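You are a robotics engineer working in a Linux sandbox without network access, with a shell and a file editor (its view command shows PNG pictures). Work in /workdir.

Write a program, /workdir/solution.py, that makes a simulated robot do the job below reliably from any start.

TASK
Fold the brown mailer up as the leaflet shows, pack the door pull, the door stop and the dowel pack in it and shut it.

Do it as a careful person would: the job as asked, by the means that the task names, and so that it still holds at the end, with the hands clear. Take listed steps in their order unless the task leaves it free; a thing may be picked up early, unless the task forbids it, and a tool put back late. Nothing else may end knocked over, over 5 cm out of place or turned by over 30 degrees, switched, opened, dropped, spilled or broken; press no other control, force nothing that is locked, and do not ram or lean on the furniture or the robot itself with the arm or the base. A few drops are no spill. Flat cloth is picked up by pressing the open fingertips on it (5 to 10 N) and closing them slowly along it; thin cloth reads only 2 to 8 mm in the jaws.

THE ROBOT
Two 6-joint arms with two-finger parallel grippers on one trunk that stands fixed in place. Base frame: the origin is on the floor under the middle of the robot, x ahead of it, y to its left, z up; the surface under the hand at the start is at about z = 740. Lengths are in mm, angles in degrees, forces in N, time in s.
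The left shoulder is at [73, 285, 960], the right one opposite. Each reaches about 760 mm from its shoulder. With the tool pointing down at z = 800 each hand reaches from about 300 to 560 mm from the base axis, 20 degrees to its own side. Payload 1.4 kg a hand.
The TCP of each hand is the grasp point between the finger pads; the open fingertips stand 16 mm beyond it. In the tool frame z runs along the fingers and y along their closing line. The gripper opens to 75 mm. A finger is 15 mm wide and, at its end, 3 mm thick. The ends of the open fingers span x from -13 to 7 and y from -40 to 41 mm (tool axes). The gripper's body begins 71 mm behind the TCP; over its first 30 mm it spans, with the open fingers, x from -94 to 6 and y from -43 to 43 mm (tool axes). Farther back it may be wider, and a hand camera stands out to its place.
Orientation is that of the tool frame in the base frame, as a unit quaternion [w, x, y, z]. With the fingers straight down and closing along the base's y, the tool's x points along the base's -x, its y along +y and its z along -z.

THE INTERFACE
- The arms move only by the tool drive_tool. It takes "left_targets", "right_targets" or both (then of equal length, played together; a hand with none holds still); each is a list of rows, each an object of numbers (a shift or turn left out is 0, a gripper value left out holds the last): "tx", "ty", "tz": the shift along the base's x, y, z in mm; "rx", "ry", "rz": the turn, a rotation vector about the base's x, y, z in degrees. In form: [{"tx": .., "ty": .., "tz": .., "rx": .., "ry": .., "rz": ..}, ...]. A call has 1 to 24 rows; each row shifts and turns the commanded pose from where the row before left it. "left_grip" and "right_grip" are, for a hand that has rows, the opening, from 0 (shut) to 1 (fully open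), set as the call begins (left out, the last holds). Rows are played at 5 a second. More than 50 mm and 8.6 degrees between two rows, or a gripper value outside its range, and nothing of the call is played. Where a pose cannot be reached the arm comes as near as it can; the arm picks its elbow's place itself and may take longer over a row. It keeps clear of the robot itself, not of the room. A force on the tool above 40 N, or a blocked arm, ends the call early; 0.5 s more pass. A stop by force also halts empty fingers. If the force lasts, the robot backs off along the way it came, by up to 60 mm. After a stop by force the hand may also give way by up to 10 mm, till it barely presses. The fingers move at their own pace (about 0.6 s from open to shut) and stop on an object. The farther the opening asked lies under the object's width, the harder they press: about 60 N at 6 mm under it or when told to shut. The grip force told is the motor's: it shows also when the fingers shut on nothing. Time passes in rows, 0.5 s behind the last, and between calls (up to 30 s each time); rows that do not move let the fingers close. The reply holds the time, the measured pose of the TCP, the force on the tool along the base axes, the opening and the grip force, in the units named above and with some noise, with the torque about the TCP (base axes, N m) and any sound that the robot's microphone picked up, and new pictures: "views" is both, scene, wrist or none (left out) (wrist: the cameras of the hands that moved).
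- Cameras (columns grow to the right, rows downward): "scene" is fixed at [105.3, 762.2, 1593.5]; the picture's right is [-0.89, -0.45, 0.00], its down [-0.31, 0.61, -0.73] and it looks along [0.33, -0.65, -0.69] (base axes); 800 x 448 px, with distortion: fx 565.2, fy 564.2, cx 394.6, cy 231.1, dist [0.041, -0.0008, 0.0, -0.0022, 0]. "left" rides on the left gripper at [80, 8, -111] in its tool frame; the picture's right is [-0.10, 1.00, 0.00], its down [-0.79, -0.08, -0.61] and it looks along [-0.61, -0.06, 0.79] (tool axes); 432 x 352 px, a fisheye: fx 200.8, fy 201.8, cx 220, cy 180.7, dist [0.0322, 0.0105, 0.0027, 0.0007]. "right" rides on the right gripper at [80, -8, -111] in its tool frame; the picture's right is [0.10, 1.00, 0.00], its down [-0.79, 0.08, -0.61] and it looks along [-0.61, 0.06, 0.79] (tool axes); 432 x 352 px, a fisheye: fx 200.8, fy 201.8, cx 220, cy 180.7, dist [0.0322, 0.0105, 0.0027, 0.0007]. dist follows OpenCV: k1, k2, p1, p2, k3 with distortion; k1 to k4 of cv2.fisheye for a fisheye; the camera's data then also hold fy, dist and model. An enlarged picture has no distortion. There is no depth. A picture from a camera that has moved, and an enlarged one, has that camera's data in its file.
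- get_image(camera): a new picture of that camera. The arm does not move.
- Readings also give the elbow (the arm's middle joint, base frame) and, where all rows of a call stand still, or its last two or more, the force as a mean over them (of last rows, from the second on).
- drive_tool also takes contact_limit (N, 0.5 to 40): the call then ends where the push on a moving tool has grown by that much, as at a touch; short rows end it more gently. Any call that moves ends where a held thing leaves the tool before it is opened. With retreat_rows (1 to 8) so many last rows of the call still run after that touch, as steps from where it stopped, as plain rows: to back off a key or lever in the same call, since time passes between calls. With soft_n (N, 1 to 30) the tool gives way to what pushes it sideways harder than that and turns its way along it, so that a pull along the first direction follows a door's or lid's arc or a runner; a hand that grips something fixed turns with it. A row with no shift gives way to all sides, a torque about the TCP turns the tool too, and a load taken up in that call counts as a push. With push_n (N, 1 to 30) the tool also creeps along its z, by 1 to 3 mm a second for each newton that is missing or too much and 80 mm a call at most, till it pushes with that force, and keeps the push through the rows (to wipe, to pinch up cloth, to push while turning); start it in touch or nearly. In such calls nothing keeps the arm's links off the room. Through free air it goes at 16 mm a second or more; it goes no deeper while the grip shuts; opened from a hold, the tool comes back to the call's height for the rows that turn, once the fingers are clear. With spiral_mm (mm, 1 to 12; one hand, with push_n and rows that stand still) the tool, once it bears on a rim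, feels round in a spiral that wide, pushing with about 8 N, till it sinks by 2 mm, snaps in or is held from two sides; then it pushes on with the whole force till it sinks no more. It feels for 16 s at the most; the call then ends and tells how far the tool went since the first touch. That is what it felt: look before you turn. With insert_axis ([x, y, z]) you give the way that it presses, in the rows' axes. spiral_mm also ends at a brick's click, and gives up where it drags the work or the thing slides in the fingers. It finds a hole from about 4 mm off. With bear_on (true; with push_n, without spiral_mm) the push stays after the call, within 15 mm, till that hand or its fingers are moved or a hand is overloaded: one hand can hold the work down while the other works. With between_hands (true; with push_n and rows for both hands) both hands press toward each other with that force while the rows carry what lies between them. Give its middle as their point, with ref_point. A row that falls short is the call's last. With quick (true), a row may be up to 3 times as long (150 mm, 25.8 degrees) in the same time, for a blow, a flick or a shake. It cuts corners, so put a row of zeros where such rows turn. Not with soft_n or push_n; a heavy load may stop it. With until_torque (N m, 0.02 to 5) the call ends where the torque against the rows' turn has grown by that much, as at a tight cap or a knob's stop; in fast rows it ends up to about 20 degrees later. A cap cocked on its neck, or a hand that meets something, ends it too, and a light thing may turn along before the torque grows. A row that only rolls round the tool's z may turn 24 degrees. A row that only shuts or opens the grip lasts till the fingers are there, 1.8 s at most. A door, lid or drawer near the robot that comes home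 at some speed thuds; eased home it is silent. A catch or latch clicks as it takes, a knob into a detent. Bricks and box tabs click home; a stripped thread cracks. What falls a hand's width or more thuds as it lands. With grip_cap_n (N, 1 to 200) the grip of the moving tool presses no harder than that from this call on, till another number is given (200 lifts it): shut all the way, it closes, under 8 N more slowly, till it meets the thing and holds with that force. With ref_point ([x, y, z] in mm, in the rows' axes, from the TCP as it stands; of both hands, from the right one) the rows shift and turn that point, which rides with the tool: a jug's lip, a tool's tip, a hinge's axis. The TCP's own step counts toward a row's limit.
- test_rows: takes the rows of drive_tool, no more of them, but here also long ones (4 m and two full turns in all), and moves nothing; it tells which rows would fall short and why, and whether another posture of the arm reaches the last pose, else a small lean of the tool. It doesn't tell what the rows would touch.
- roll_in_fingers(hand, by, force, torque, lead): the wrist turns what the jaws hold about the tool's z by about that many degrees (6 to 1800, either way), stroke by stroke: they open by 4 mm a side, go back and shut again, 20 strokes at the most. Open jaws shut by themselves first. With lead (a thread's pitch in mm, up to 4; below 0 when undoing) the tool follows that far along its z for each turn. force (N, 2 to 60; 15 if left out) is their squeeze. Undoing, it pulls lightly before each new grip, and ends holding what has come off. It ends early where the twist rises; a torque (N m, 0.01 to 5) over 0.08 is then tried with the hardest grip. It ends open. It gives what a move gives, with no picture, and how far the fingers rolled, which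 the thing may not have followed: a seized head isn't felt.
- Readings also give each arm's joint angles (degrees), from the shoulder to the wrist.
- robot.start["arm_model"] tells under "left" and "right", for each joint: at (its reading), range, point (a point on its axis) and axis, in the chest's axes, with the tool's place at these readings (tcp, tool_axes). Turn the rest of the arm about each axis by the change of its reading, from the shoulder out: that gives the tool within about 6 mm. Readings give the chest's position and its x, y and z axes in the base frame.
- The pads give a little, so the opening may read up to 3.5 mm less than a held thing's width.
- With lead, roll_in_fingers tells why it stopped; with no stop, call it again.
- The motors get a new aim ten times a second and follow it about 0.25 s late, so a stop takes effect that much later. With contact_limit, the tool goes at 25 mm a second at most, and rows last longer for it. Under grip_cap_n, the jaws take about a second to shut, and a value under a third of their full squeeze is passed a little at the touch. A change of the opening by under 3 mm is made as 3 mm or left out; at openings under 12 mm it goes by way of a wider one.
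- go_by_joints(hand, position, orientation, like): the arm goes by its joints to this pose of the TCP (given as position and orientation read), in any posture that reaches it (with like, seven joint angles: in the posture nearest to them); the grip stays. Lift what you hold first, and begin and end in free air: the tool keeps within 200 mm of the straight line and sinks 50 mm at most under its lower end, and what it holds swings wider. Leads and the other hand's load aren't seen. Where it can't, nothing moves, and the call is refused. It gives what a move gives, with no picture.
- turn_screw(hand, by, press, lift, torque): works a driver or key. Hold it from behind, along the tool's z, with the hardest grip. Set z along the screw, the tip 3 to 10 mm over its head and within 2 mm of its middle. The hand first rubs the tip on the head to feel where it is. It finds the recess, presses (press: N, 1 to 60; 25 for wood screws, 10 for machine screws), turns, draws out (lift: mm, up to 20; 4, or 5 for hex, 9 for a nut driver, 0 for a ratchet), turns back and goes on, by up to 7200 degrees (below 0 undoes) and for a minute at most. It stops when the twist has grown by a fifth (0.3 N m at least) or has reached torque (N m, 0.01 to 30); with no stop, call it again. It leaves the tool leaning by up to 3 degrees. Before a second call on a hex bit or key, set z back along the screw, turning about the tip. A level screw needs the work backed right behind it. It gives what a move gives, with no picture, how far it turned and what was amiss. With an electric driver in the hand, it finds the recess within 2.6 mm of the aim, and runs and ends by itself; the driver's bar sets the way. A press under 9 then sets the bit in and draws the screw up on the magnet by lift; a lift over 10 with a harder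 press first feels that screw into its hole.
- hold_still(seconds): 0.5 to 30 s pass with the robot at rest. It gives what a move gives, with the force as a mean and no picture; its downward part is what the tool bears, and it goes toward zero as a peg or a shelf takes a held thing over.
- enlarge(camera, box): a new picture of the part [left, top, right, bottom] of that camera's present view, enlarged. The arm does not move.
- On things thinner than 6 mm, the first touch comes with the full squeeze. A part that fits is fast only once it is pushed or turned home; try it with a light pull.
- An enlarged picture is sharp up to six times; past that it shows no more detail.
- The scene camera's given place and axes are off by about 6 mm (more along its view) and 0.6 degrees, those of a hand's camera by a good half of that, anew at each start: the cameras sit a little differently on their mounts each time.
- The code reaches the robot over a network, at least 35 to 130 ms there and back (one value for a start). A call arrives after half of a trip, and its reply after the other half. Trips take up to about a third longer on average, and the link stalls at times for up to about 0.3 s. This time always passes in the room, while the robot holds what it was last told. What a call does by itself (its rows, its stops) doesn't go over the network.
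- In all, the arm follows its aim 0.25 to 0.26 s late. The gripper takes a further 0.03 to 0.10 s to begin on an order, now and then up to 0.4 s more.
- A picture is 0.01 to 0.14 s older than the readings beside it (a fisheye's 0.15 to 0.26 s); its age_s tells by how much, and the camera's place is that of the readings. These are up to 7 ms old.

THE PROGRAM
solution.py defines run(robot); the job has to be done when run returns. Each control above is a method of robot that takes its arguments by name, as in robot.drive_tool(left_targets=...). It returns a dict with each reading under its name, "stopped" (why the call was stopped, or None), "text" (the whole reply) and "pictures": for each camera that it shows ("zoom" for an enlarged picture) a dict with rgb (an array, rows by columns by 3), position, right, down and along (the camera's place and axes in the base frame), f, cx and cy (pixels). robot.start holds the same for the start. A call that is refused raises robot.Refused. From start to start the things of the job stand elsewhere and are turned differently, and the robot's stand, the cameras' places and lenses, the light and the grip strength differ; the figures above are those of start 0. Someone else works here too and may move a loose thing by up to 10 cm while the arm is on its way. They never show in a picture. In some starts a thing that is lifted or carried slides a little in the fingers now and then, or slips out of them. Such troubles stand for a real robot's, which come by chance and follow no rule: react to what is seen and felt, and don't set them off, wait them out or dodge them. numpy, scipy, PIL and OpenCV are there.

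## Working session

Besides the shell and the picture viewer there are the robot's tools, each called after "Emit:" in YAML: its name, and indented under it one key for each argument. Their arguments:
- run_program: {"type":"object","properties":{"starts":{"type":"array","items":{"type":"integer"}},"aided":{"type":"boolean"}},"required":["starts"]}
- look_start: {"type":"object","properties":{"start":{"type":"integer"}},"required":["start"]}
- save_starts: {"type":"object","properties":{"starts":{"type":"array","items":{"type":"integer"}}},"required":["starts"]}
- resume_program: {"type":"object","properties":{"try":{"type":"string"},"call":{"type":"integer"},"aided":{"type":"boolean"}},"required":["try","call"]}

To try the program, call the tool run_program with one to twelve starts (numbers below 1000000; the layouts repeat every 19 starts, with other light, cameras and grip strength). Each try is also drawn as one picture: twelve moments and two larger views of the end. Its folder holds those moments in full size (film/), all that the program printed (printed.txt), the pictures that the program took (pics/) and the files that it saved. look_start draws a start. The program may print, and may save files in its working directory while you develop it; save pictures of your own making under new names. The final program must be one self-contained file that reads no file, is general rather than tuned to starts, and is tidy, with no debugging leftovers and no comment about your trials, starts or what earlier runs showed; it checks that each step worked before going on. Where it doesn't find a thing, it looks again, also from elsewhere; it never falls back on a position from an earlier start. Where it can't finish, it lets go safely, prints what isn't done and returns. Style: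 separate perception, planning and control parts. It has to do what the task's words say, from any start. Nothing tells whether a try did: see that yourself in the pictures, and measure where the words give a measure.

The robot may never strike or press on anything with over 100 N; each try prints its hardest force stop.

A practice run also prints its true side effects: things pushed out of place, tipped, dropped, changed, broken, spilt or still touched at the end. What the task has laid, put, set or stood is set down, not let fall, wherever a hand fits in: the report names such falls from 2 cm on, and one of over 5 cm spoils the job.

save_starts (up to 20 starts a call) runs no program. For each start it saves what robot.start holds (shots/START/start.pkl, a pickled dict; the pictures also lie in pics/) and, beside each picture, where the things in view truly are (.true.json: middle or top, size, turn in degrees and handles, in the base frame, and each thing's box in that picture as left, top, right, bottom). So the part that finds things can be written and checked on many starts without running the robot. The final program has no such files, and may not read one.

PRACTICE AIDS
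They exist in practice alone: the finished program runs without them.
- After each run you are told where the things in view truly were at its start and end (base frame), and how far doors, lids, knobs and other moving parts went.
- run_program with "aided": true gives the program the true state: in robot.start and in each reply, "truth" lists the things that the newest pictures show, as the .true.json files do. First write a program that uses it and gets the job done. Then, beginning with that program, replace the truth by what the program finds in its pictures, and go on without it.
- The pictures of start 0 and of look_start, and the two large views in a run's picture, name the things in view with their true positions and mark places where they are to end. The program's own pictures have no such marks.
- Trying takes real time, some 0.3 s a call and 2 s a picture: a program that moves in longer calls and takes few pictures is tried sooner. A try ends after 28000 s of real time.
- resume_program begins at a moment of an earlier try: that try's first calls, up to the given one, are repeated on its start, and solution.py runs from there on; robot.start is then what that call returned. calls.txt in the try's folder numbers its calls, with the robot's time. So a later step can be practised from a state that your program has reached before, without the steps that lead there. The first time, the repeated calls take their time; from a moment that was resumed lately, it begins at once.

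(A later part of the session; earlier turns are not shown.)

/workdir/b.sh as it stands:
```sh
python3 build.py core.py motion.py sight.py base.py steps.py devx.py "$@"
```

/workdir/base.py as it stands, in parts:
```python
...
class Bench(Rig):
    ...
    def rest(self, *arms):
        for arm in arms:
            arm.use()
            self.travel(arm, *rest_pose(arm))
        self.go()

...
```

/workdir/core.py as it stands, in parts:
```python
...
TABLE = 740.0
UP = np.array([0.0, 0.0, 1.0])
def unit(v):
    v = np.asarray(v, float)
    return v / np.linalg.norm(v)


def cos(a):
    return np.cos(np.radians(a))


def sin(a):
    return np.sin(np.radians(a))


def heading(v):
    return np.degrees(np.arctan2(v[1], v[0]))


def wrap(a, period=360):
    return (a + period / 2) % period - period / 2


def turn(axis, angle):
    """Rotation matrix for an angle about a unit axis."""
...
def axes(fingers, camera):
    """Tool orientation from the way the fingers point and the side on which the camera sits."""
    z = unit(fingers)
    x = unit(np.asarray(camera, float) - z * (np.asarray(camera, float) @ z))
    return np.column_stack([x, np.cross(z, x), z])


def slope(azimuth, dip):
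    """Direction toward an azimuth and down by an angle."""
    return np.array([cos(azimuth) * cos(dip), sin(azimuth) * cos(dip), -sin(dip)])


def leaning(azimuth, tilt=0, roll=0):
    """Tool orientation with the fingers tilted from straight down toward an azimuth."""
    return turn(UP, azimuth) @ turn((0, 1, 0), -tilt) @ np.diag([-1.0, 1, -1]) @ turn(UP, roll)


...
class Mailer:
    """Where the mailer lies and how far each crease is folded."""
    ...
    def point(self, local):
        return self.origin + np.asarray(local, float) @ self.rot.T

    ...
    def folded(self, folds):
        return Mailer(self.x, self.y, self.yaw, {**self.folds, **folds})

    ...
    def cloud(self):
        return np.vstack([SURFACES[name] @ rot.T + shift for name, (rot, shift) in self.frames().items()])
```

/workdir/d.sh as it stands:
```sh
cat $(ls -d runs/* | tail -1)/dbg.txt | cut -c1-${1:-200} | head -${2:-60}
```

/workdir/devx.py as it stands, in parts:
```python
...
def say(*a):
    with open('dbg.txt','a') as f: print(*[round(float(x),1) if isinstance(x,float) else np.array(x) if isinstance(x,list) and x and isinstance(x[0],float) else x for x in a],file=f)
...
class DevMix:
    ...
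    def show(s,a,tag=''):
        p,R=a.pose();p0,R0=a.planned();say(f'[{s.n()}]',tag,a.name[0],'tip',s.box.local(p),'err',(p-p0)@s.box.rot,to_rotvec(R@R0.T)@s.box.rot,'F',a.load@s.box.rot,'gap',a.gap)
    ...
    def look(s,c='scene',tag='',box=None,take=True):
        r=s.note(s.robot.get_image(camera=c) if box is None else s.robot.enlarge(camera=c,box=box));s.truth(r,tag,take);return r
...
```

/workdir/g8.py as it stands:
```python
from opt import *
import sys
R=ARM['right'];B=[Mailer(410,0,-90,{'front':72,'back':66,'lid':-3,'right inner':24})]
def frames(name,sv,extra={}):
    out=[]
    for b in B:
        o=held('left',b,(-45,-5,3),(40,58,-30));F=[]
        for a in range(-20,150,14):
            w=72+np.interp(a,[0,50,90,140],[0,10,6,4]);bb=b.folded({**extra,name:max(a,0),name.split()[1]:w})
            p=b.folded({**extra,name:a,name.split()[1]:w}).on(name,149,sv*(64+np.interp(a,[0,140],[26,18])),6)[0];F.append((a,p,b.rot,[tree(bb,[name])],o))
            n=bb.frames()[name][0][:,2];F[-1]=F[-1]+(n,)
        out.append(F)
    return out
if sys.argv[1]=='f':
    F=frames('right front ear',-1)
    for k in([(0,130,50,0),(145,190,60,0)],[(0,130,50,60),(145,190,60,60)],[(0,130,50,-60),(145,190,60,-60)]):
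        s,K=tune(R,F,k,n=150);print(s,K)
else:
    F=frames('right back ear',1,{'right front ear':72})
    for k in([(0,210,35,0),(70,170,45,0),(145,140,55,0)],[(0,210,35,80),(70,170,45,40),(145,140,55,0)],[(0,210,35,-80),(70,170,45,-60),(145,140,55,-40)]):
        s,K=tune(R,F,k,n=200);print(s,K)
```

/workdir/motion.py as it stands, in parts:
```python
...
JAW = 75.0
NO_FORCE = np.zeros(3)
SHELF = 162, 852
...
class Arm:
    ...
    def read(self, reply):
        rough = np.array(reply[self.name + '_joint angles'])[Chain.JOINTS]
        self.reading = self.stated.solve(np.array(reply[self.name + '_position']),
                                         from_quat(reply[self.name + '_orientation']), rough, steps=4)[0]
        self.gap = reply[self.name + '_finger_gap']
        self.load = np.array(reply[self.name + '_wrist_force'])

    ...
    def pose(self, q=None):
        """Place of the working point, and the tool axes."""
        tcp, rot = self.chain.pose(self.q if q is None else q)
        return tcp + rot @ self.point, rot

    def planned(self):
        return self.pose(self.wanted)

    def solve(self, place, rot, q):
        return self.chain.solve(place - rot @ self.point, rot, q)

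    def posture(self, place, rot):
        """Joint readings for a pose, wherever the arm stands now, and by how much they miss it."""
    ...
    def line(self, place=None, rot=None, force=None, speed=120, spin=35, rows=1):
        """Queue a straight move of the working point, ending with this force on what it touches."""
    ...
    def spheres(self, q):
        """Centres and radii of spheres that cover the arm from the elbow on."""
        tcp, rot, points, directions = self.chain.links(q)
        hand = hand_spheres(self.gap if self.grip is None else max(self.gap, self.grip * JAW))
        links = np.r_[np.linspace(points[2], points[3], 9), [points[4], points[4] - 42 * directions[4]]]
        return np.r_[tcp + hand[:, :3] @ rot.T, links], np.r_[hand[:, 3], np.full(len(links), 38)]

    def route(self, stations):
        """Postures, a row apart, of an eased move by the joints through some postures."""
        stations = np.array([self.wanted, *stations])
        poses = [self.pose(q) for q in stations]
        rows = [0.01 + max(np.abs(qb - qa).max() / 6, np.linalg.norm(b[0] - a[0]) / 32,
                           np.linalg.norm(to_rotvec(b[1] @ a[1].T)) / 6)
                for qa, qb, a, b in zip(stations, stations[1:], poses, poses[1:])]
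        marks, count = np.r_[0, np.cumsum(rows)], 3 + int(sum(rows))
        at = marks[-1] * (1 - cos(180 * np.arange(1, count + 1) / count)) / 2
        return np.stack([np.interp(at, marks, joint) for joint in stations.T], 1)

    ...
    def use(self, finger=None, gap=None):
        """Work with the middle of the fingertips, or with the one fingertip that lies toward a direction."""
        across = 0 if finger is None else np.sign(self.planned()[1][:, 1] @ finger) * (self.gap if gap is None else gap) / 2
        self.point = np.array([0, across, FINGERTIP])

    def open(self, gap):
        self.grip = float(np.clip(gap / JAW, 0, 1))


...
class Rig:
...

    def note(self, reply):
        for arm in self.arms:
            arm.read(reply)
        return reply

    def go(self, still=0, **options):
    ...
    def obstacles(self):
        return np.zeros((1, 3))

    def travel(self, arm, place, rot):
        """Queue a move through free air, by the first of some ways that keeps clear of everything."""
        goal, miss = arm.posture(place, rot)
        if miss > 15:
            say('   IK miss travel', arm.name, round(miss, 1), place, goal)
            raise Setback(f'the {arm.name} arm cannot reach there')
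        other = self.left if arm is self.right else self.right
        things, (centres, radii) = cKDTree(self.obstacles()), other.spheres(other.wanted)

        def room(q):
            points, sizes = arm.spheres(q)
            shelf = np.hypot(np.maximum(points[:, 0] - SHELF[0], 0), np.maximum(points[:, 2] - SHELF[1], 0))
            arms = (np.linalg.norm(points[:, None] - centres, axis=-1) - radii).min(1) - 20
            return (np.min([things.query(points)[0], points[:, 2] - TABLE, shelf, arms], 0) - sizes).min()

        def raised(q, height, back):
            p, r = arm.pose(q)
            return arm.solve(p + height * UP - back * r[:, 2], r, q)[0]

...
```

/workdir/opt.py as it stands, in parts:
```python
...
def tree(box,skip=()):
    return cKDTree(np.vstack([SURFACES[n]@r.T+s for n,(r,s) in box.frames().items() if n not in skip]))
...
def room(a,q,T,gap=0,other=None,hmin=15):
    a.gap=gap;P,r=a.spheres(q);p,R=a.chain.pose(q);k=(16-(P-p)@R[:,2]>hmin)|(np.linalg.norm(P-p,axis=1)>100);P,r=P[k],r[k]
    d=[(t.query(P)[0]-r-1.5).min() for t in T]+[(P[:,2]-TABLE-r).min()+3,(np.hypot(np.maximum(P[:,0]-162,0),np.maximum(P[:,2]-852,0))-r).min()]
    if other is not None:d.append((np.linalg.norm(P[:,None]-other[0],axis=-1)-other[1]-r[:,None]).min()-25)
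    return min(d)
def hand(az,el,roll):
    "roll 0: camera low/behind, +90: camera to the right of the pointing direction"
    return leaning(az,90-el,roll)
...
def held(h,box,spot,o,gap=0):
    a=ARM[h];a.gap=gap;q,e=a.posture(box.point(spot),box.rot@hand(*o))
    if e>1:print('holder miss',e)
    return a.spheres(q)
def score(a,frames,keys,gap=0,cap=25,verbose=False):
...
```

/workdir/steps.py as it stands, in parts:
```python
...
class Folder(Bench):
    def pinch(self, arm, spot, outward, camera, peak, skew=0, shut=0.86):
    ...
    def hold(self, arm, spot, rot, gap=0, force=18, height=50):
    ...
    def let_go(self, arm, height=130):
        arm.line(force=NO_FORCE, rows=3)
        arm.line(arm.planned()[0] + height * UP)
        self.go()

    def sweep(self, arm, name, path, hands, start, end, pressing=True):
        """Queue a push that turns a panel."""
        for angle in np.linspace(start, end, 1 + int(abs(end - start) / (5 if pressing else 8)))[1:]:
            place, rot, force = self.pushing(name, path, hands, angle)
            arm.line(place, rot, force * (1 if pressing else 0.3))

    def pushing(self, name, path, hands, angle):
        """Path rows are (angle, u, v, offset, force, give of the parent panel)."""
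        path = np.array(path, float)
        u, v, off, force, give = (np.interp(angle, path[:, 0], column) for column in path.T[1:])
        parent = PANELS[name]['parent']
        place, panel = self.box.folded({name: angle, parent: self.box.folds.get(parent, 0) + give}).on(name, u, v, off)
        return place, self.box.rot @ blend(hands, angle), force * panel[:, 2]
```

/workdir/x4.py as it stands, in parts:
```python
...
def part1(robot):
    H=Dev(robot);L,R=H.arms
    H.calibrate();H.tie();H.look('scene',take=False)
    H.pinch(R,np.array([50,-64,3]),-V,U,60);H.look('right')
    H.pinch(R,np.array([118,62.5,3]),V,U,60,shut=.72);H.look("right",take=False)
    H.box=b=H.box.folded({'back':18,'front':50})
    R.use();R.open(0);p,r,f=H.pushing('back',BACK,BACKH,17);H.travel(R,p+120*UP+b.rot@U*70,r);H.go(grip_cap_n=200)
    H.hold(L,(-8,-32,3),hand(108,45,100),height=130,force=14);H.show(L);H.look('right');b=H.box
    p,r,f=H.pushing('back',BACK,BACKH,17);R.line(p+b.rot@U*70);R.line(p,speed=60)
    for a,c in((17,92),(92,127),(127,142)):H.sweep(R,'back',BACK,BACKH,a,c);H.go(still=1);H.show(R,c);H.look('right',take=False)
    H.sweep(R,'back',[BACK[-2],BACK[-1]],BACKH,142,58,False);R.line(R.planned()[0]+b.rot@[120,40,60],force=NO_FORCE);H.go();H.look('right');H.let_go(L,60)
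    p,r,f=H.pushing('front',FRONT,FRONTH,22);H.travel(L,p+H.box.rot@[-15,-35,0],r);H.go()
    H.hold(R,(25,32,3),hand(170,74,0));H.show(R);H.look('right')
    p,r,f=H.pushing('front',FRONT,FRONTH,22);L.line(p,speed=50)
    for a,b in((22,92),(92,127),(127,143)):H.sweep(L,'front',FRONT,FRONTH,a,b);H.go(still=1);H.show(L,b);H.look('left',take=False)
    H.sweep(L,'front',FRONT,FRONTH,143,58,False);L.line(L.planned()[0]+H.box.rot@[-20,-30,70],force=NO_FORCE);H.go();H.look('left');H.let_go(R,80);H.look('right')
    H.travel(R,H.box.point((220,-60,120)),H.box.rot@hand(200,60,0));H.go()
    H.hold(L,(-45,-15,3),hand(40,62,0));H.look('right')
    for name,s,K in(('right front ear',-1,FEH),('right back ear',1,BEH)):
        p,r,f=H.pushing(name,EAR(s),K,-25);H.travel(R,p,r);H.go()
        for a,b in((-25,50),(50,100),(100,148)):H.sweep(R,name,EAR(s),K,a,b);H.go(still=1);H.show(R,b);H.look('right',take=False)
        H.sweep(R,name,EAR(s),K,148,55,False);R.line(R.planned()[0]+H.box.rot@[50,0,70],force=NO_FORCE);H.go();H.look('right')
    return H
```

```bash
cd /workdir; python3 - <<'E'
import sys;sys.argv=['','x']
src=open('g8.py').read().split("if sys.argv")[0];exec(src)
F=frames('right back ear',1,{'right front ear':72});F=[[f[:5] for f in F[0]]];print(score(R,F,[[0,190,30,55],[70,145,40,60],[145,130,52,50]],verbose=True))
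F=frames('right front ear',-1);F=[[f[:5] for f in F[0]]];print(score(R,F,[[0,130,58,-45],[145,190,50,-15]],verbose=True))
# side roll
from steps import hand as hd
b=Mailer(410,0,-90,{'front':72,'back':72,'right front ear':80,'right back ear':80});o=held('left',b,(-45,-5,3),(40,58,-30))
for skew in(0,10,20):
  print('skew',skew);q=None
  for (u,z,dip,gap,w) in((232,6,30,0,72),(205,55,30,0,72),(191,79,30,55,72),(149,102,30,55,72),(116,91,30,55,72),(57,77,68,55,72),(56,50,90,55,85),(85,25,90,25,90),(100,25,90,8,90)):
    r=b.rot@axes((-U*cos(dip)-UP*sin(dip))*cos(skew)+V*sin(skew),-V);R.point=np.array([0,np.sign(r[:,1]@b.rot@(UP-U))*gap/2,16])
    p=b.point((u,0,z));q,e=R.posture(p,r) if q is None else R.solve(p,r,q);bb=b.folded({'front':w,'back':w})
    T=tree(bb,['base','right outer','right top','right inner','right front ear','right back ear'])
    print(u,z,q,round(e,1),round(room(R,q,[T],gap)),round(room(R,q,[],gap,o)))
E
```

```text
   -20 [  2.1  77.7  42.6  73.   30.9 -50.4] room 19 miss 0.0
   -6 [  1.7  73.9  49.7  70.4  31.  -51.2] room 15 miss 0.0
   8 [  1.3  63.9  68.6  53.7  31.1 -41.3] room 13 miss 0.0
   22 [  1.2  53.2  89.5  29.7  33.1 -23.5] room 12 miss 0.0
   36 [  2.   45.3 105.4   9.3  37.3  -6.8] room 10 miss 0.0
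   50 [  3.8  39.7 117.7  -7.3  43.7   8. ] room 9 miss 0.0
   64 [  6.7  35.5 126.5 -19.   52.1  20.8] room 13 miss 0.0
   78 [ 10.   33.  129.8 -22.3  58.8  27. ] room 18 miss 0.0
   92 [ 13.1  31.8 129.7 -21.   63.5  29.3] room 18 miss 0.0
   106 [ 16.1  31.3 128.6 -19.1  68.1  31.4] room 16 miss 0.0
   120 [ 18.9  31.5 126.5 -16.6  72.5  33.4] room 14 miss 0.0
   134 [ 21.3  32.4 123.5 -13.5  76.6  35.2] room 9 miss 0.0
   148 [ 23.   33.8 120.  -10.5  79.6  36.4] room 4 miss 0.0
6.922362245858873
   -20 [ 36.   11.9 154.8 -18.6  87.9 -48.4] room 16 miss 0.0
   -6 [ 33.9  11.9 153.3 -17.   86.8 -50.2] room 14 miss 0.0
   8 [ 30.9  12.2 150.9 -14.4  83.3 -53.9] room 15 miss 0.0
   22 [ 27.6  13.4 147.5 -10.9  78.3 -58.8] room 15 miss 0.0
   36 [ 25.1  15.4 143.5  -7.2  73.9 -63.1] room 15 miss 0.0
   50 [ 23.5  18.  139.3  -3.6  70.1 -67. ] room 15 miss 0.0
   64 [ 22.7  20.  135.4   0.2  66.7 -70.3] room 18 miss 0.0
   78 [ 22.4  22.  131.7   3.9  63.7 -73.2] room 23 miss 0.0
   92 [ 22.5  23.9 128.2   7.4  60.9 -76. ] room 27 miss 0.0
   106 [ 22.9  25.9 125.1  10.7  58.2 -78.6] room 28 miss 0.0
   120 [ 23.4  27.8 122.5  13.6  55.7 -81.3] room 28 miss 0.0
   134 [ 23.9  29.5 120.4  16.4  53.3 -84.2] room 25 miss 0.0
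   148 [ 24.7  30.6 119.4  18.   51.6 -86.1] room 19 miss 0.0
9.070906608676223
skew 0
232 6 [-12.9  61.8  87.1  52.2  32.4 -24.5] 0.0 13 13
205 55 [ -9.1  52.   92.7  50.6  31.2 -17.7] 0.0 62 62
191 79 [ -9.   51.9  92.8  50.5  31.2 -17.7] 0.0 38 38
149 102 [-3.  45.4 98.4 41.4 30.1 -6. ] 0.0 41 61
116 91 [  1.8  45.2 102.1  29.6  30.    3.6] 0.0 20 50
57 77 [20.7 39.2 91.9 40.8 69.5 22.2] 0.0 -1 55
56 50 [28.8 47.5 77.6 54.8 90.  28.8] 0.0 -33 29
85 25 [27.2 48.5 82.  49.5 90.  27.2] 0.0 -24 45
100 25 [26.4 47.9 83.1 48.9 90.  26.4] 0.0 -23 45
skew 10
232 6 [-14.6  53.5 104.2  27.7  29.6 -12. ] 0.0 13 13
205 55 [-10.5  43.1 109.7  25.5  29.5  -3.7] 0.0 62 62
191 79 [-10.5  43.  109.8  25.4  29.5  -3.6] 0.0 38 38
149 102 [ -3.9  36.7 115.3  14.9  30.4   9.4] 0.0 57 61
116 91 [  1.3  37.5 118.6   2.5  31.9  19. ] 0.0 36 50
57 77 [ 22.2  30.8 105.6  25.4  74.   26.7] 0.0 27 56
56 50 [30.9 39.  91.9 40.5 95.1 30.5] 0.0 -33 30
85 25 [29.2 40.3 96.1 34.9 94.9 28.9] 0.0 -21 44
100 25 [28.5 39.7 97.1 34.3 94.7 28.1] 0.0 -21 44
skew 20
232 6 [-15.9  47.6 120.1  -0.5  28.8   3.4] 0.0 11 11
205 55 [-11.4  36.6 125.5  -2.4  30.1  12. ] 0.0 60 60
191 79 [-11.4  36.5 125.5  -2.4  30.1  12.1] 0.0 37 37
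149 102 [ -4.2  30.8 130.1 -11.9  33.2  24.4] 0.0 60 60
116 91 [  1.5  33.2 132.3 -23.3  36.5  32.7] 0.0 49 49
57 77 [ 24.2  24.2 117.8  10.4  79.6  30.7] 0.0 46 58
56 50 [ 33.3  32.1 104.4  26.6 100.8  31.7] 0.0 3 32
85 25 [ 31.6  33.9 108.4  20.5 100.3  30. ] 0.0 -20 43
100 25 [ 30.8  33.3 109.5  19.9 100.1  29.2] 0.0 -21 43
```

```bash
cd /workdir; python3 - <<'E'
t=open('x4.py').read()
a=t.index("    H.travel(R,H.box.point((220,-60,120))");b=t.index("    return H")
open('x4.py','w').write(t[:a]+t[b:])
E
cat > x6.py <<'E'
EAR=lambda s:[(-25,149,s*90,6,0,0),(0,149,s*90,6,0,0),(50,149,s*88,6,.8,10),(90,147,s*86,6,1.2,8),(148,147,s*82,4,2,4)]
FEH=[(0,hand(130,58,-45)),(145,hand(190,50,-15))]
BEH=[(0,hand(190,30,55)),(70,hand(145,40,60)),(145,hand(130,52,50))]
def slide(H,arm,handle,goal,rot):
    box=H.box;spin=wrap(goal.yaw-box.yaw);start=box.point(handle)
    H.hold(arm,handle,rot,gap=JAW,force=12,height=110);H.show(arm)
    count=1+int(max(abs(spin)/4,np.linalg.norm(goal.origin-box.origin)/12))
    for f in np.arange(1,count+1)/count:
        arm.line(start+f*(goal.point(handle)-start),turn(UP,f*spin)@box.rot@rot,force=-12*UP+6.5*unit(goal.point(handle)-start+1e-3))
    H.go(still=1);H.box=Mailer(goal.x,goal.y,goal.yaw,box.folds);H.show(arm);H.let_go(arm);H.look(arm.name)
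def part2(robot):
    H=part1(robot);L,R=H.arms
    H.rest(R);slide(H,L,(0,0,3),Mailer(410,0,-90),hand(90,70,0));H.rest(L)
    H.pinch(R,np.array([186,0,3]),U,-V,55,skew=20);H.look('right')
    H.travel(R,H.box.point((250,-40,130)),H.box.rot@hand(170,60,45));H.go()
    H.hold(L,(-45,-5,3),hand(40,58,-30));H.show(L);H.look('right')
    for name,s,K in(('right front ear',-1,FEH),('right back ear',1,BEH)):
        R.use();R.open(0);p,r,f=H.pushing(name,EAR(s),K,-20);H.travel(R,p-50*r[:,2],r);R.line(p,speed=60);H.go(grip_cap_n=200)
        for a,b in((-20,50),(50,100),(100,148)):H.sweep(R,name,EAR(s),K,a,b);H.go(still=1);H.show(R,b);H.look('right',take=False)
        H.sweep(R,name,EAR(s),K,148,62,False);R.line(R.planned()[0]+H.box.rot@[50,0,60],force=NO_FORCE);H.go();H.look('right')
    return H
E
echo 'def run(robot):H=part2(robot);H.look("scene")' > x7.py; sh b.sh x4.py x6.py x7.py 039_start13:98
```

```text
(no output)
```

Emit:
resume_program:
  try: "039_start13"
  call: 98
  aided: true

```text
start 13: the program crashed; ended at 280 s after 9 calls; force stops 0; side effects: none; picture: runs/042_start13/film.png
truly, at the start (base frame, mm): brown mailer middle [391.0, -43.0, 741.0], turned -131.0 degrees; door pull middle [493.0, 400.0, 748.0], turned -93.0 degrees; brown mailer inside top [394.0, -46.0, 743.0], turned -131.0 degrees; door stop middle [296.0, -409.0, 748.0], turned -58.0 degrees; dowel pack middle [652.0, -384.0, 748.0], turned -60.0 degrees; brown mailer front wall middle [315.0, 23.0, 741.0], turned to 0.0 degrees (shut 90.0, open 0.0); brown mailer right front ear middle [228.0, -78.0, 741.0], turned to -0.0 degrees (shut 90.0, open 0.0); brown mailer right wall top middle [268.0, -182.0, 741.0], turned to 0.0 degrees (shut 90.0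, open 0.0); brown mailer right outer wall middle [295.0, -152.0, 741.0], turned to 0.0 degrees (shut 90.0, open 0.0); brown mailer right inner wall middle [242.0, -211.0, 741.0], turned to 0.0 degrees (shut 90.0, open 0.0); brown mailer left front ear middle [405.0, 123.0, 741.0], turned to -0.0 degrees (shut 90.0, open 0.0); brown mailer right back ear middle [377.0, -209.0, 741.0], turned to 0.0 degrees (shut 90.0, open 0.0); brown mailer left outer wall middle [486.0, 66.0, 741.0], turned to 0.0 degrees (shut 90.0, open 0.0); brown mailer back wall middle [466.0, -109.0, 741.0], turned to -0.0 degrees (shut 90.0, open 0.0); brown mailer right lid wing middle [458.0, -268.0, 741.0], turned to 0.0 degrees (shut 90.0, open 0.0); brown mailer left wall top middle [513.0, 96.0, 741.0], turned to 0.0 degrees (shut 90.0, open 0.0)
truly, at the end (base frame, mm): brown mailer middle [408.0, -14.0, 741.0], turned -128.0 degrees; door pull middle [493.0, 400.0, 748.0], turned -93.0 degrees; brown mailer inside top [411.0, -17.0, 743.0], turned -128.0 degrees; door stop middle [296.0, -409.0, 748.0], turned -58.0 degrees; dowel pack middle [652.0, -384.0, 748.0], turned -60.0 degrees; brown mailer right inner wall middle [270.0, -191.0, 742.0], turned to 0.0 degrees (shut 90.0, open 0.0); brown mailer right wall top middle [294.0, -160.0, 742.0], turned to 0.6 degrees (shut 90.0, open 0.0); brown mailer right outer wall middle [318.0, -129.0, 742.0], turned to 0.0 degrees (shut 90.0, open 0.0); brown mailer right front ear middle [265.0, -73.0, 775.0], turned to -0.9 degrees (shut 90.0, open 0.0); brown mailer right back ear middle [390.0, -171.0, 771.0], turned to -0.0 degrees (shut 90.0, open 0.0); brown mailer right lid wing middle [438.0, -196.0, 857.0], turned to 1.1 degrees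 (shut 90.0, open 0.0); brown mailer front wall middle [348.0, 32.0, 776.0], turned to 71.0 degrees (shut 90.0, open 0.0); brown mailer back wall middle [473.0, -66.0, 773.0], turned to 57.8 degrees (shut 90.0, open 0.0); brown mailer lid middle [515.0, -98.0, 856.0], turned to -0.1 degrees (shut 90.0, open 0.0); brown mailer tuck flap middle [555.0, -130.0, 936.0], turned to -0.8 degrees (shut 90.0, open 0.0); brown mailer left front ear middle [430.0, 138.0, 775.0], turned to -0.9 degrees (shut 90.0, open 0.0)
truly, parts that move: brown mailer front wall turns from 90 (shut) to 0 (open) degrees: 0 at the start, 0 to 137.3 on the way, 71 at the end; brown mailer right front ear turns from 90 (shut) to 0 (open) degrees: -0 at the start, -4.7 to -0 on the way, -0.9 at the end; brown mailer right wall top turns from 90 (shut) to 0 (open) degrees: 0 at the start, 0 to 0.6 on the way, 0.6 at the end; brown mailer right outer wall turns from 90 (shut) to 0 (open) degrees: 0 at the start, 0 to 0 on the way, 0 at the end; brown mailer right inner wall turns from 90 (shut) to 0 (open) degrees: 0 at the start, 0 to 0 on the way, 0 at the end; brown mailer left front ear turns from 90 (shut) to 0 (open) degrees: -0 at the start, -4.7 to -0 on the way, -0.9 at the end; brown mailer right back ear turns from 90 (shut) to 0 (open) degrees: 0 at the start, 0 to 0 on the way, -0 at the end; brown mailer left outer wall turns from 90 (shut) to 0 (open) degrees: 0 at the start, 0 to 0 on the way, 0 at the end
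Traceback (most recent call last):
  File "solution.py", line 950, in run
    def run(robot): _run(Tape(robot))
                    ~~~~^^^^^^^^^^^^^
  File "solution.py", line 925, in run
    def run(robot):H=part2(robot);H.look("scene")
                     ~~~~~^^^^^^^
  File "solution.py", line 916, in part2
    H.pinch(R,np.array([186,0,3]),U,-V,55,skew=20);H.look('right')
    ~~~~~~~^^^^^^^^^^^^^^^^^^^^^^^^^^^^^^^^^^^^^^^
  File "solution.py", line 800, in pinch
    self.settle(arm)
    ~~~~~~~~~~~^^^^^
  File "solution.py", line 450, in settle
    self.go(still=2)
    ~~~~~~~^^^^^^^^^
  File "solution.py", line 405, in go
    raise Setback('a move was cut short')
<run_path>.Setback: a move was cut short
```

```bash
cd /workdir; sh d.sh
```

```text
--- live after call 98
[98]  TRUTH 388 -44 z741 yaw -130.5 tilt 0 back=62 front=72 Lfe=-1 Rfe=-1 Rwing=1 tuck=-1
[101]  l tip [-0.4 -2.5  2.2] err [-0.4 -2.5 -0.8] [-0.5  0.2  0.1] F [-1.6 -0.4 16.4] gap 74.8
[102]  l tip [-12.1  -7.    1.9] err [-12.1  -7.   -1.1] [-2.   1.3 -0.3] F [ 1.5 -4.5  8.7] gap 75.0
[104]  TRUTH 407 -15 z741 yaw -128.5 tilt 0 back=58 front=71 Lfe=-1 Rfe=-1 Rwing=1 tuck=-1
   STOP None ["right hand out of reach, approached as far as the arm can: row 3 (row 3: the arm would meet the robot's body; short by 6.0 mm and 0.0 degrees)"]
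```

```bash
cd /workdir
python3 - <<'E'
t=open('motion.py').read()
old=t[t.index("        other = self.left if arm is self.right else self.right\n"):t.index("        def raised")]
t=t.replace(old,"""        things, other = cKDTree(self.obstacles()), self.other(arm)
        beside = other.spheres(other.wanted)

        def room(q):
            return arm.room(q, things, beside)

""")
t=t.replace("""    def route(self, stations):""","""    def room(self, q, things, beside=None, beyond=0):
        \"\"\"Least distance of the arm, from so far behind the fingertips on, to things, table, shelf and the other arm.\"\"\"
        points, sizes = self.spheres(q)
        counted = np.linalg.norm(points - self.pose(q)[0], axis=1) >= beyond
        points, sizes = points[counted], sizes[counted]
        gaps = [things.query(points)[0], points[:, 2] - TABLE,
                np.hypot(np.maximum(points[:, 0] - SHELF[0], 0), np.maximum(points[:, 2] - SHELF[1], 0))]
        if beside is not None:
            gaps.append((np.linalg.norm(points[:, None] - beside[0], axis=-1) - beside[1]).min(1) - 20)
        return (np.min(gaps, 0) - sizes).min()

    def margin(self, q):
        \"\"\"Degrees left to the nearest joint limit.\"\"\"
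        return np.abs(q[:, None] - self.chain.range).min()

    def route(self, stations):""")
t=t.replace("""    def note(self, reply):""","""    def other(self, arm):
        return self.left if arm is self.right else self.right

    def note(self, reply):""")
open('motion.py','w').write(t)
t=open('x6.py').read()
a=t.index('def slide');b=t.index('def part2')
t=t[:a]+'''def slide(H,handles,goal):
    box=H.box;spin=wrap(goal.yaw-box.yaw);count=1+int(max(abs(spin)/2.5,np.linalg.norm(goal.origin-box.origin)/12))
    way=[Mailer(*(box.origin+f*(goal.origin-box.origin))[:2],box.yaw+f*spin,box.folds) for f in np.linspace(0,1,count+1)]
    some=[way[0],way[count//2],way[-1]];trees=[cKDTree(b.cloud()) for b in some];rots={}
    for arm,h in zip(H.arms,handles):
        arm.use();arm.open(0);best=None
        for lean in(0,-25,25):
            for tilt in(5,20,35):
                for roll in(0,-45,45):
                    az=heading(some[1].point(h)-arm.chain.points[0]);rot=turn(slope(az,0),lean)@leaning(az,tilt,roll);s=[]
                    for b,T in zip(some,trees):
                        q,e=arm.posture(b.point(h),rot);s.append(min(arm.room(q,T,beyond=45),2*arm.margin(q)-e,22))
                    s=min(s)-.1*(abs(lean)+tilt)-.02*abs(roll)
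                    if best is None or s>best[0]:best=s,rot,(lean,tilt,roll)
        say(best[0],best[2]);rots[arm]=best[1];H.hold(arm,h,box.rot.T@best[1],force=9,height=70)
    for a,b in zip(way,way[1:]):
        for arm,h in zip(H.arms,handles):arm.line(b.point(h),force=-9*UP+5*unit(b.point(h)-a.point(h)),speed=1e3)
    H.go(still=1);H.box=way[-1]
    for arm in H.arms:H.show(arm);arm.line(force=NO_FORCE,rows=3);arm.line(arm.planned()[0]+110*UP)
    H.go();H.look('left')
'''+t[b:]
t=t.replace("H.rest(R);slide(H,L,(0,0,3),Mailer(410,0,-90),hand(90,70,0));H.rest(L)","H.rest(R);slide(H,[(-205,0,3),(205,0,3)],Mailer(410,0,-90));H.rest(L)")
open('x6.py','w').write(t)
E
sh b.sh x4.py x6.py x7.py 039_start13:98
```

```text
(no output)
```

Emit:
resume_program:
  try: "039_start13"
  call: 98
  aided: true

```text
start 13: the program ran to its end; ended at 352 s after 44 calls; force stops 0; side effects: fittings is still touched; picture: runs/043_start13/film.png
truly, at the start (base frame, mm): brown mailer middle [391.0, -43.0, 741.0], turned -131.0 degrees; door pull middle [493.0, 400.0, 748.0], turned -93.0 degrees; brown mailer inside top [394.0, -46.0, 743.0], turned -131.0 degrees; door stop middle [296.0, -409.0, 748.0], turned -58.0 degrees; dowel pack middle [652.0, -384.0, 748.0], turned -60.0 degrees; brown mailer front wall middle [315.0, 23.0, 741.0], turned to 0.0 degrees (shut 90.0, open 0.0); brown mailer right front ear middle [228.0, -78.0, 741.0], turned to -0.0 degrees (shut 90.0, open 0.0); brown mailer right wall top middle [268.0, -182.0, 741.0], turned to 0.0 degrees (shut 90.0, open 0.0); brown mailer right outer wall middle [295.0, -152.0, 741.0], turned to 0.0 degrees (shut 90.0, open 0.0); brown mailer right inner wall middle [242.0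, -211.0, 741.0], turned to 0.0 degrees (shut 90.0, open 0.0); brown mailer left front ear middle [405.0, 123.0, 741.0], turned to -0.0 degrees (shut 90.0, open 0.0); brown mailer right back ear middle [377.0, -209.0, 741.0], turned to 0.0 degrees (shut 90.0, open 0.0); brown mailer left outer wall middle [486.0, 66.0, 741.0], turned to 0.0 degrees (shut 90.0, open 0.0); brown mailer back wall middle [466.0, -109.0, 741.0], turned to -0.0 degrees (shut 90.0, open 0.0); brown mailer right lid wing middle [458.0, -268.0, 741.0], turned to 0.0 degrees (shut 90.0, open 0.0); brown mailer left wall top middle [513.0, 96.0, 741.0], turned to 0.0 degrees (shut 90.0, open 0.0)
truly, at the end (base frame, mm): brown mailer middle [416.0, -1.0, 741.0], turned -91.0 degrees; door pull middle [493.0, 400.0, 748.0], turned -93.0 degrees; brown mailer inside top [420.0, -1.0, 743.0], turned -91.0 degrees; door stop middle [296.0, -409.0, 748.0], turned -58.0 degrees; dowel pack middle [652.0, -384.0, 748.0], turned -60.0 degrees; brown mailer front wall middle [341.0, 1.0, 776.0], turned to 71.5 degrees (shut 90.0, open 0.0); brown mailer left outer wall middle [419.0, 144.0, 742.0], turned to 0.0 degrees (shut 90.0, open 0.0); brown mailer left front ear middle [343.0, 134.0, 775.0], turned to -0.9 degrees (shut 90.0, open 0.0); brown mailer right inner wall middle [412.0, -221.0, 757.0], turned to 25.1 degrees (shut 90.0, open 0.0); brown mailer right back ear middle [480.0, -113.0, 787.0], turned to 76.5 degrees (shut 90.0, open 0.0); brown mailer back wall middle [504.0, -2.0, 769.0], turned to 49.1 degrees (shut 90.0, open 0.0); brown mailer right wall top middle [413.0, -185.0, 742.0], turned to 0.2 degrees (shut 90.0, open 0.0); brown mailer right outer wall middle [414.0, -146.0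, 741.0], turned to -0.0 degrees (shut 90.0, open 0.0); brown mailer left back ear middle [505.0, 132.0, 768.0], turned to 0.0 degrees (shut 90.0, open 0.0); brown mailer right lid wing middle [567.0, -128.0, 844.0], turned to 1.1 degrees (shut 90.0, open 0.0); brown mailer left wall top middle [419.0, 184.0, 742.0], turned to -0.1 degrees (shut 90.0, open 0.0)
truly, parts that move: brown mailer front wall turns from 90 (shut) to 0 (open) degrees: 0 at the start, 0 to 93.9 on the way, 71.5 at the end; brown mailer right front ear turns from 90 (shut) to 0 (open) degrees: -0 at the start, -0.9 to 32.1 on the way, 13.4 at the end; brown mailer right wall top turns from 90 (shut) to 0 (open) degrees: 0 at the start, -0.3 to 0.6 on the way, 0.2 at the end; brown mailer right outer wall turns from 90 (shut) to 0 (open) degrees: 0 at the start, 0 to 0 on the way, -0 at the end; brown mailer right inner wall turns from 90 (shut) to 0 (open) degrees: 0 at the start, 0 to 57.7 on the way, 25.1 at the end; brown mailer left front ear turns from 90 (shut) to 0 (open) degrees: -0 at the start, -0.9 to -0 on the way, -0.9 at the end; brown mailer right back ear turns from 90 (shut) to 0 (open) degrees: 0 at the start, 0 to 147.9 on the way, 76.5 at the end; brown mailer left outer wall turns from 90 (shut) to 0 (open) degrees: 0 at the start, 0 to 0 on the way, 0 at the end
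```

```bash
cd /workdir; sh d.sh
```

```text
--- live after call 98
[98]  TRUTH 388 -44 z741 yaw -130.5 tilt 0 back=62 front=72 Lfe=-1 Rfe=-1 Rwing=1 tuck=-1
21.5 (0, 5, 0)
19.3 (0, 5, -45)
[104]  l tip [-208.3  -16.6    0.9] err [ -3.3 -16.6  -2.1] [-3.1  0.7  0.2] F [2.7 5.4 8.5] gap 0.0
[104]  r tip [196.4  14.5   0.5] err [-8.6 14.5 -2.5] [2.7 1.3 0.6] F [ 0.9 -5.6  7.6] gap 0.0
[106]  TRUTH 411 1 z742 yaw -93.5 tilt 0 Lfe=-1 Rfe=-1 Rwing=1
[111] over r tip [186.3  -0.3  15.1] err [ 0.3 -0.3  0.1] [ 0.1  0.1 -0. ] F [-1.4  3.2 -1.7] gap 75.0
[112] pressed r tip [189.8 -14.1  -3.3] err [  3.8 -14.   -6.3] [-1.8 -2.9  1.6] F [-5.5 -0.7 26.4] gap 74.2
[113] closed r tip [193.8 -13.4  -4.2] err [  7.8 -13.4  -7.2] [-1.8 -3.6  1.4] F [-4.4 -1.7 25.4] gap 65.5
[114] tilted r tip [188.7  -5.5   2.1] err [ 2.7 -5.5 -0.9] [-1.9 -0.5 -0.3] F [ 2.5 -0.3 24. ] gap 65.5
[115]  TRUTH 411 -1 z742 yaw -93.5 tilt 0 back=55 front=70 Lfe=-1 Rfe=-1 Rinner=58 Rwing=1 tuck=-1
[118]  TRUTH 411 -1 z742 yaw -93.5 tilt 0 back=55 front=70 Lfe=-1 Rfe=-1 Rinner=25 Rwing=1 tuck=-1
[121]  l tip [-47.   -9.1   1. ] err [-1.9 -4.1 -2. ] [-0.8  0.7  0. ] F [-2.7 -1.3 22.6] gap 0.0
[122]  TRUTH 411 -1 z741 yaw -93.5 tilt 0 back=55 front=70 Lfe=-1 Rfe=-1 Rinner=25
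[124] 50 r tip [143.  -49.4  22.7] err [  5.1 -10.8  -7.5] [-1.7 -1.3 -0.3] F [ 1.2 -4.   0.1] gap 0.0
[125]  TRUTH 411 -1 z741 yaw -93.5 tilt 0 back=55 front=92 Lfe=-1 Rfe=27 Rinner=25
[126] 100 r tip [132.3 -57.9  15.5] err [ 29.1 -30.8 -15.9] [-6.9 -5.7 -2.1] F [ 9.6 -6.9  6.7] gap 0.0
[127]  TRUTH 411 -1 z741 yaw -93.5 tilt 0 back=55 front=94 Lfe=-1 Rfe=32 Rinner=25
[128] 148 r tip [119.6 -69.2  13.6] err [ 48.1 -25.1 -12.2] [-6.5 -9.8 -4.5] F [20.3 -5.5 12.8] gap 0.0
[129]  TRUTH 412 -1 z741 yaw -93.5 tilt 0 back=55 front=94 Lfe=-1 Rfe=31 Rinner=25
[131]  TRUTH 415 -2 z741 yaw -91.5 tilt 0 back=55 front=72 Lfe=-1 Rfe=13 Rinner=25
[134] 50 r tip [137.8  42.2  32.2] err [-0.1 -4.9 -3.7] [-0.3 -0.1  0.5] F [ 2.1  3.  -1.4] gap 0.0
[135]  TRUTH 415 -2 z741 yaw -91.5 tilt 0 back=60 front=72 Lfe=-1 Rbe=51 Rfe=13 Rinner=25 Rwing=1
[136] 100 r tip [100.2  33.9  39.8] err [-3.1 -2.5 -0.3] [0.1 0.3 0.7] F [ 1.7 -0.9 -1.4] gap 0.0
[137]  TRUTH 415 -2 z741 yaw -91.5 tilt 0 back=57 front=72 Lfe=-1 Rbe=99 Rfe=13 Rinner=25 Rwing=1
[138] 148 r tip [67.7 56.1 32.8] err [-3.8  4.8  2.6] [1.4 0.6 0.2] F [ 1.7 -3.4  1. ] gap 0.0
[139]  TRUTH 415 -2 z741 yaw -91.5 tilt 0 back=49 front=72 Lfe=-1 Rbe=148 Rfe=13 Rwing=1
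[141]  TRUTH 415 -2 z741 yaw -91.5 tilt 0 back=49 front=72 Lfe=-1 Rbe=76 Rinner=25 Rwing=1
[142]  TRUTH 415 -2 z741 yaw -91.5 tilt 0 back=49 front=72 Lfe=-1 Rbe=76 Rinner=25 Rwing=1
```

```bash
cd /workdir; grep -B3 -A2 -E "(back|front)=1(3[5-9]|[4-9])" runs/03[3-8]*/dbg.txt | cut -c1-190 | head -70
```

```text
runs/033_start13/dbg.txt-[63] closed r tip [122.1  66.5  -1.7] err [ 4.1  4.  -4.7] [ 2.6 -1.2  0.6] F [ 1.3 -3.5 23.9] gap 62.5
runs/033_start13/dbg.txt-[64]  TRUTH 390 -45 z742 yaw -131.5 tilt 0 front=28
runs/033_start13/dbg.txt-[65]  r tip [120.8  67.2   0.6] err [ 3.7  6.8 -2.4] [0.6 0.1 0.2] F [ 0.1  4.9 17.7] gap 62.4
runs/033_start13/dbg.txt:[66]  TRUTH 390 -45 z742 yaw -131.5 tilt 0 back=18 front=28 Rbe=-1
runs/033_start13/dbg.txt-[67] tilted r tip [120.7  64.1   3.3] err [3.5 3.7 0.3] [ 0.3 -0.5 -0.8] F [ 3.   3.4 25.5] gap 62.3
runs/033_start13/dbg.txt-[68]  TRUTH 390 -45 z742 yaw -131.5 tilt 0 back=63 front=28 Rbe=-8
runs/033_start13/dbg.txt:[71]  TRUTH 392 -46 z760 yaw -131.5 tilt 17 back=17 front=28 lid=-1
--
runs/034_start13/dbg.txt---- live after call 71
runs/034_start13/dbg.txt:[71]  TRUTH 392 -46 z760 yaw -131.5 tilt 17 back=17 front=28 lid=-1
runs/034_start13/dbg.txt-[73]  l tip [-224.1  -19.2   -5. ] err [ 3.9 -4.2 -8. ] [-1.  -0.7 -0.3] F [ 0.4 -1.7 27.4] gap 55.0
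runs/034_start13/dbg.txt:[74]  TRUTH 390 -44 z742 yaw -131.5 tilt 0 back=18 lid=-1
runs/034_start13/dbg.txt-[76]  r tip [ 64.7 267.2  39.9] err [-0.3 -2.7  0.5] [0.1 0.  0.2] F [ 1.8 -2.2  1.6] gap 0.0
runs/034_start13/dbg.txt:[77]  TRUTH 390 -44 z742 yaw -131.5 tilt 0 back=19 front=28 lid=-1
runs/034_start13/dbg.txt-[78] 47 r tip [ 66.7 197.1 130.6] err [ 1.6 -3.8 -0.6] [-0.4 -0.2  0.2] F [ 0.5  4.2 -1.7] gap 0.0
runs/034_start13/dbg.txt-[79]  TRUTH 390 -44 z742 yaw -131.5 tilt 0 back=44 lid=4
--
runs/035_start13/dbg.txt---- live after call 71
runs/035_start13/dbg.txt:[71]  TRUTH 392 -46 z760 yaw -131.5 tilt 17 back=17 front=28 lid=-1
runs/035_start13/dbg.txt-[74]  l tip [-22.7 -36.   -2.8] err [ 2.3  0.1 -5.8] [-0.6 -0.5 -0.4] F [-1.  -2.2 19.6] gap 0.0
runs/035_start13/dbg.txt:[75]  TRUTH 381 -189 z755 yaw -122.5 tilt 12 back=19 front=12 lid=-1
runs/035_start13/dbg.txt-   IK miss right 7.9 [ 573.3 -388.9  779.4] [-27.7  94.1  12.1  73.9  26.1   2.9]
runs/035_start13/dbg.txt-[76]  r tip [ 63.7 263.4  40. ] err [-0.4 -2.9  0.4] [-0.8  0.3 -0.5] F [ 0.8 -3.8  0.1] gap 0.0
--
runs/035_start13/dbg.txt-   IK miss right 7.6 [ 457.6 -315.1  851. ] [-25.2  68.4  60.2  88.   27.3  -4.4]
runs/035_start13/dbg.txt-   IK miss right 8.0 [ 445.3 -307.3  847.4] [-24.3  67.3  62.8  88.   29.   -8.5]
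runs/035_start13/dbg.txt-[78] 67 r tip [ 62.2 109.2 102.4] err [-1.1 -4.4 -3.6] [-0.7 -0.2  0.2] F [ 1.   2.4 -1. ] gap 0.0
runs/035_start13/dbg.txt:[79]  TRUTH 383 -190 z742 yaw -122.5 tilt 0 back=15 lid=-2 Rwing=-2
runs/035_start13/dbg.txt-   IK miss right 6.2 [ 434.8 -300.6  844.3] [-23.3  66.2  64.5  88.   31.2 -11.3]
runs/035_start13/dbg.txt-[80] 92 r tip [65.8 53.6 84.1] err [  0.6 -11.9   1.4] [-3.1 -1.   0.6] F [-0.4  3.4 -1.5] gap 0.0
runs/035_start13/dbg.txt:[81]  TRUTH 383 -190 z742 yaw -122.5 tilt 0 back=15 lid=-2 Rwing=-2
runs/035_start13/dbg.txt-[82] 122 r tip [68.6 18.6 51.3] err [  3.4 -16.4  -1.9] [-3.6 -1.3  0.9] F [-0.1  2.7 -0.8] gap 0.0
runs/035_start13/dbg.txt:[83]  TRUTH 383 -190 z742 yaw -122.5 tilt 0 back=15
runs/035_start13/dbg.txt-[84] 142 r tip [72.7 -0.4 34.1] err [  7.5 -18.6  -5.9] [-3.3 -1.9  0.8] F [-0.5  1.9 -2. ] gap 0.0
runs/035_start13/dbg.txt:[85]  TRUTH 383 -190 z742 yaw -122.5 tilt 0 back=15
runs/035_start13/dbg.txt-[86] 162 r tip [ 77.5 -12.2  11.9] err [ 12.3 -19.7 -10.4] [-2.8 -2.9  0.8] F [-0.4  1.4 -0.7] gap 0.0
runs/035_start13/dbg.txt:[87]  TRUTH 383 -190 z742 yaw -122.5 tilt 0 back=15
runs/035_start13/dbg.txt-[87]  l tip [-154.4 -104.7   -3.2] err [ 2.1 -1.3 -6.2] [-0.7 -0.4 -0.4] F [-2.  -3.  20.6] gap 0.0
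runs/035_start13/dbg.txt-   IK miss right 6.3 [ 407.4 -330.5  818.2] [-27.7  67.8  66.2  88.   37.5 -17.6]
--
runs/036_start13/dbg.txt-[62] closed r tip [118.4  68.1  -1.3] err [ 0.4  5.6 -4.3] [ 2.5 -0.7 -0.6] F [-0.9 -1.4 24.4] gap 60.3
runs/036_start13/dbg.txt-[63] tilted r tip [118.1  67.    5.8] err [0.1 4.5 2.8] [ 0.9  0.5 -1. ] F [ 3.9  3.3 25.1] gap 60.1
runs/036_start13/dbg.txt-[64]  TRUTH 390 -45 z742 yaw -131.5 tilt 0 back=64 front=28 Rbe=-6
runs/036_start13/dbg.txt:[67]  TRUTH 389 -45 z760 yaw -130.5 tilt 16 back=17 front=28 lid=-1
runs/036_start13/dbg.txt-[70]  l tip [-23.1 -41.3  -1.9] err [ 1.9 -5.2 -4.9] [-1.5 -0.4 -0.3] F [-0.5 -5.4 23.6] gap 0.0
runs/036_start13/dbg.txt:[71]  TRUTH 388 -45 z741 yaw -130.5 tilt 0 back=17 front=28
runs/036_start13/dbg.txt-[72]  r tip [ 64.8 267.6  39.9] err [-0.2 -2.3  0.6] [ 0.1 -0.1  0.2] F [ 1.2 -3.7  1.7] gap 0.0
runs/036_start13/dbg.txt:[73]  TRUTH 388 -45 z741 yaw -130.5 tilt 0 back=19 front=28 lid=-1
runs/036_start13/dbg.txt-[74] 67 r tip [ 63.8 117.9 106.9] err [-1.2 -0.3 -0.4] [0.1 0.4 0. ] F [ 0.6 -0.8  1. ] gap 0.0
runs/036_start13/dbg.txt-[75]  TRUTH 388 -45 z741 yaw -130.5 tilt 0 back=64 front=28 lid=4
--
runs/036_start13/dbg.txt-[80] 142 r tip [55.3 19.9 52.2] err [-9.7 -0.5 12.2] [-0.7  3.3  0.1] F [-1.3  4.9  6.4] gap 0.0
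runs/036_start13/dbg.txt-[81]  TRUTH 388 -45 z741 yaw -130.5 tilt 0 back=132 front=28 lid=-11
runs/036_start13/dbg.txt-[82] 162 r tip [37.2 15.  46.8] err [-27.8   5.3  24.5] [-2.5  7.4  0.6] F [ 4.4  7.7 15.7] gap 0.0
runs/036_start13/dbg.txt:[83]  TRUTH 388 -45 z741 yaw -130.5 tilt 0 back=137 front=28 Lbe=-4 lid=-19 Rbe=-4 tuck=1
runs/036_start13/dbg.txt-[83]  l tip [-25.  -39.2  -1.9] err [ 1.9 -5.1 -4.9] [-1.3 -0.7 -0.5] F [-3.3 -5.3 28.4] gap 0.0
runs/036_start13/dbg.txt-[85]  TRUTH 388 -45 z741 yaw -130.5 tilt 0 back=68 front=28 Lbe=-1 Rbe=-1
--
runs/037_start13/dbg.txt-[90] 92 r tip [50.6 66.7 60.7] err [ 3.  -3.5  5.5] [-1.2  0.9  0.6] F [2.8 1.8 0.3] gap 0.0
runs/037_start13/dbg.txt-[91]  TRUTH 389 -46 z746 yaw -130.5 tilt 2 back=90 Lbe=-1 Louter=2 lid=-6 Rbe=-1 Rwing=-5
runs/037_start13/dbg.txt-[92] 132 r tip [40.7 23.2 38.5] err [11.7 -9.7 -5. ] [-1.7 -2.4  0.9] F [-0.1  3.2  0.7] gap 0.0
runs/037_start13/dbg.txt:[93]  TRUTH 385 -43 z742 yaw -131.5 tilt 0 back=135 front=28 Lbe=-1 lid=-5 Rbe=-1 Rwing=-28
runs/037_start13/dbg.txt-[94] 165 r tip [40.  18.6 31.3] err [20.   4.3 14.4] [-1.6 -3.1 -0.1] F [ 8.9  5.5 18.8] gap 0.0
runs/037_start13/dbg.txt:[95]  TRUTH 385 -42 z741 yaw -131.5 tilt 0 back=142 Lbe=-11 lid=-5 Rbe=-11 Rwing=-28
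runs/037_start13/dbg.txt-[97]  TRUTH 385 -42 z742 yaw -131.5 tilt 0 Lbe=-1 lid=-4 Rbe=-1 Rwing=-21
runs/037_start13/dbg.txt-   TRAVEL left lack 0.0 ends 110.3 -10.2
--
runs/038_start13/dbg.txt---- live after call 67
runs/038_start13/dbg.txt:[67]  TRUTH 389 -45 z760 yaw -130.5 tilt 16 back=17 front=28 lid=-1
runs/038_start13/dbg.txt-   STOP None t: 178.4
```

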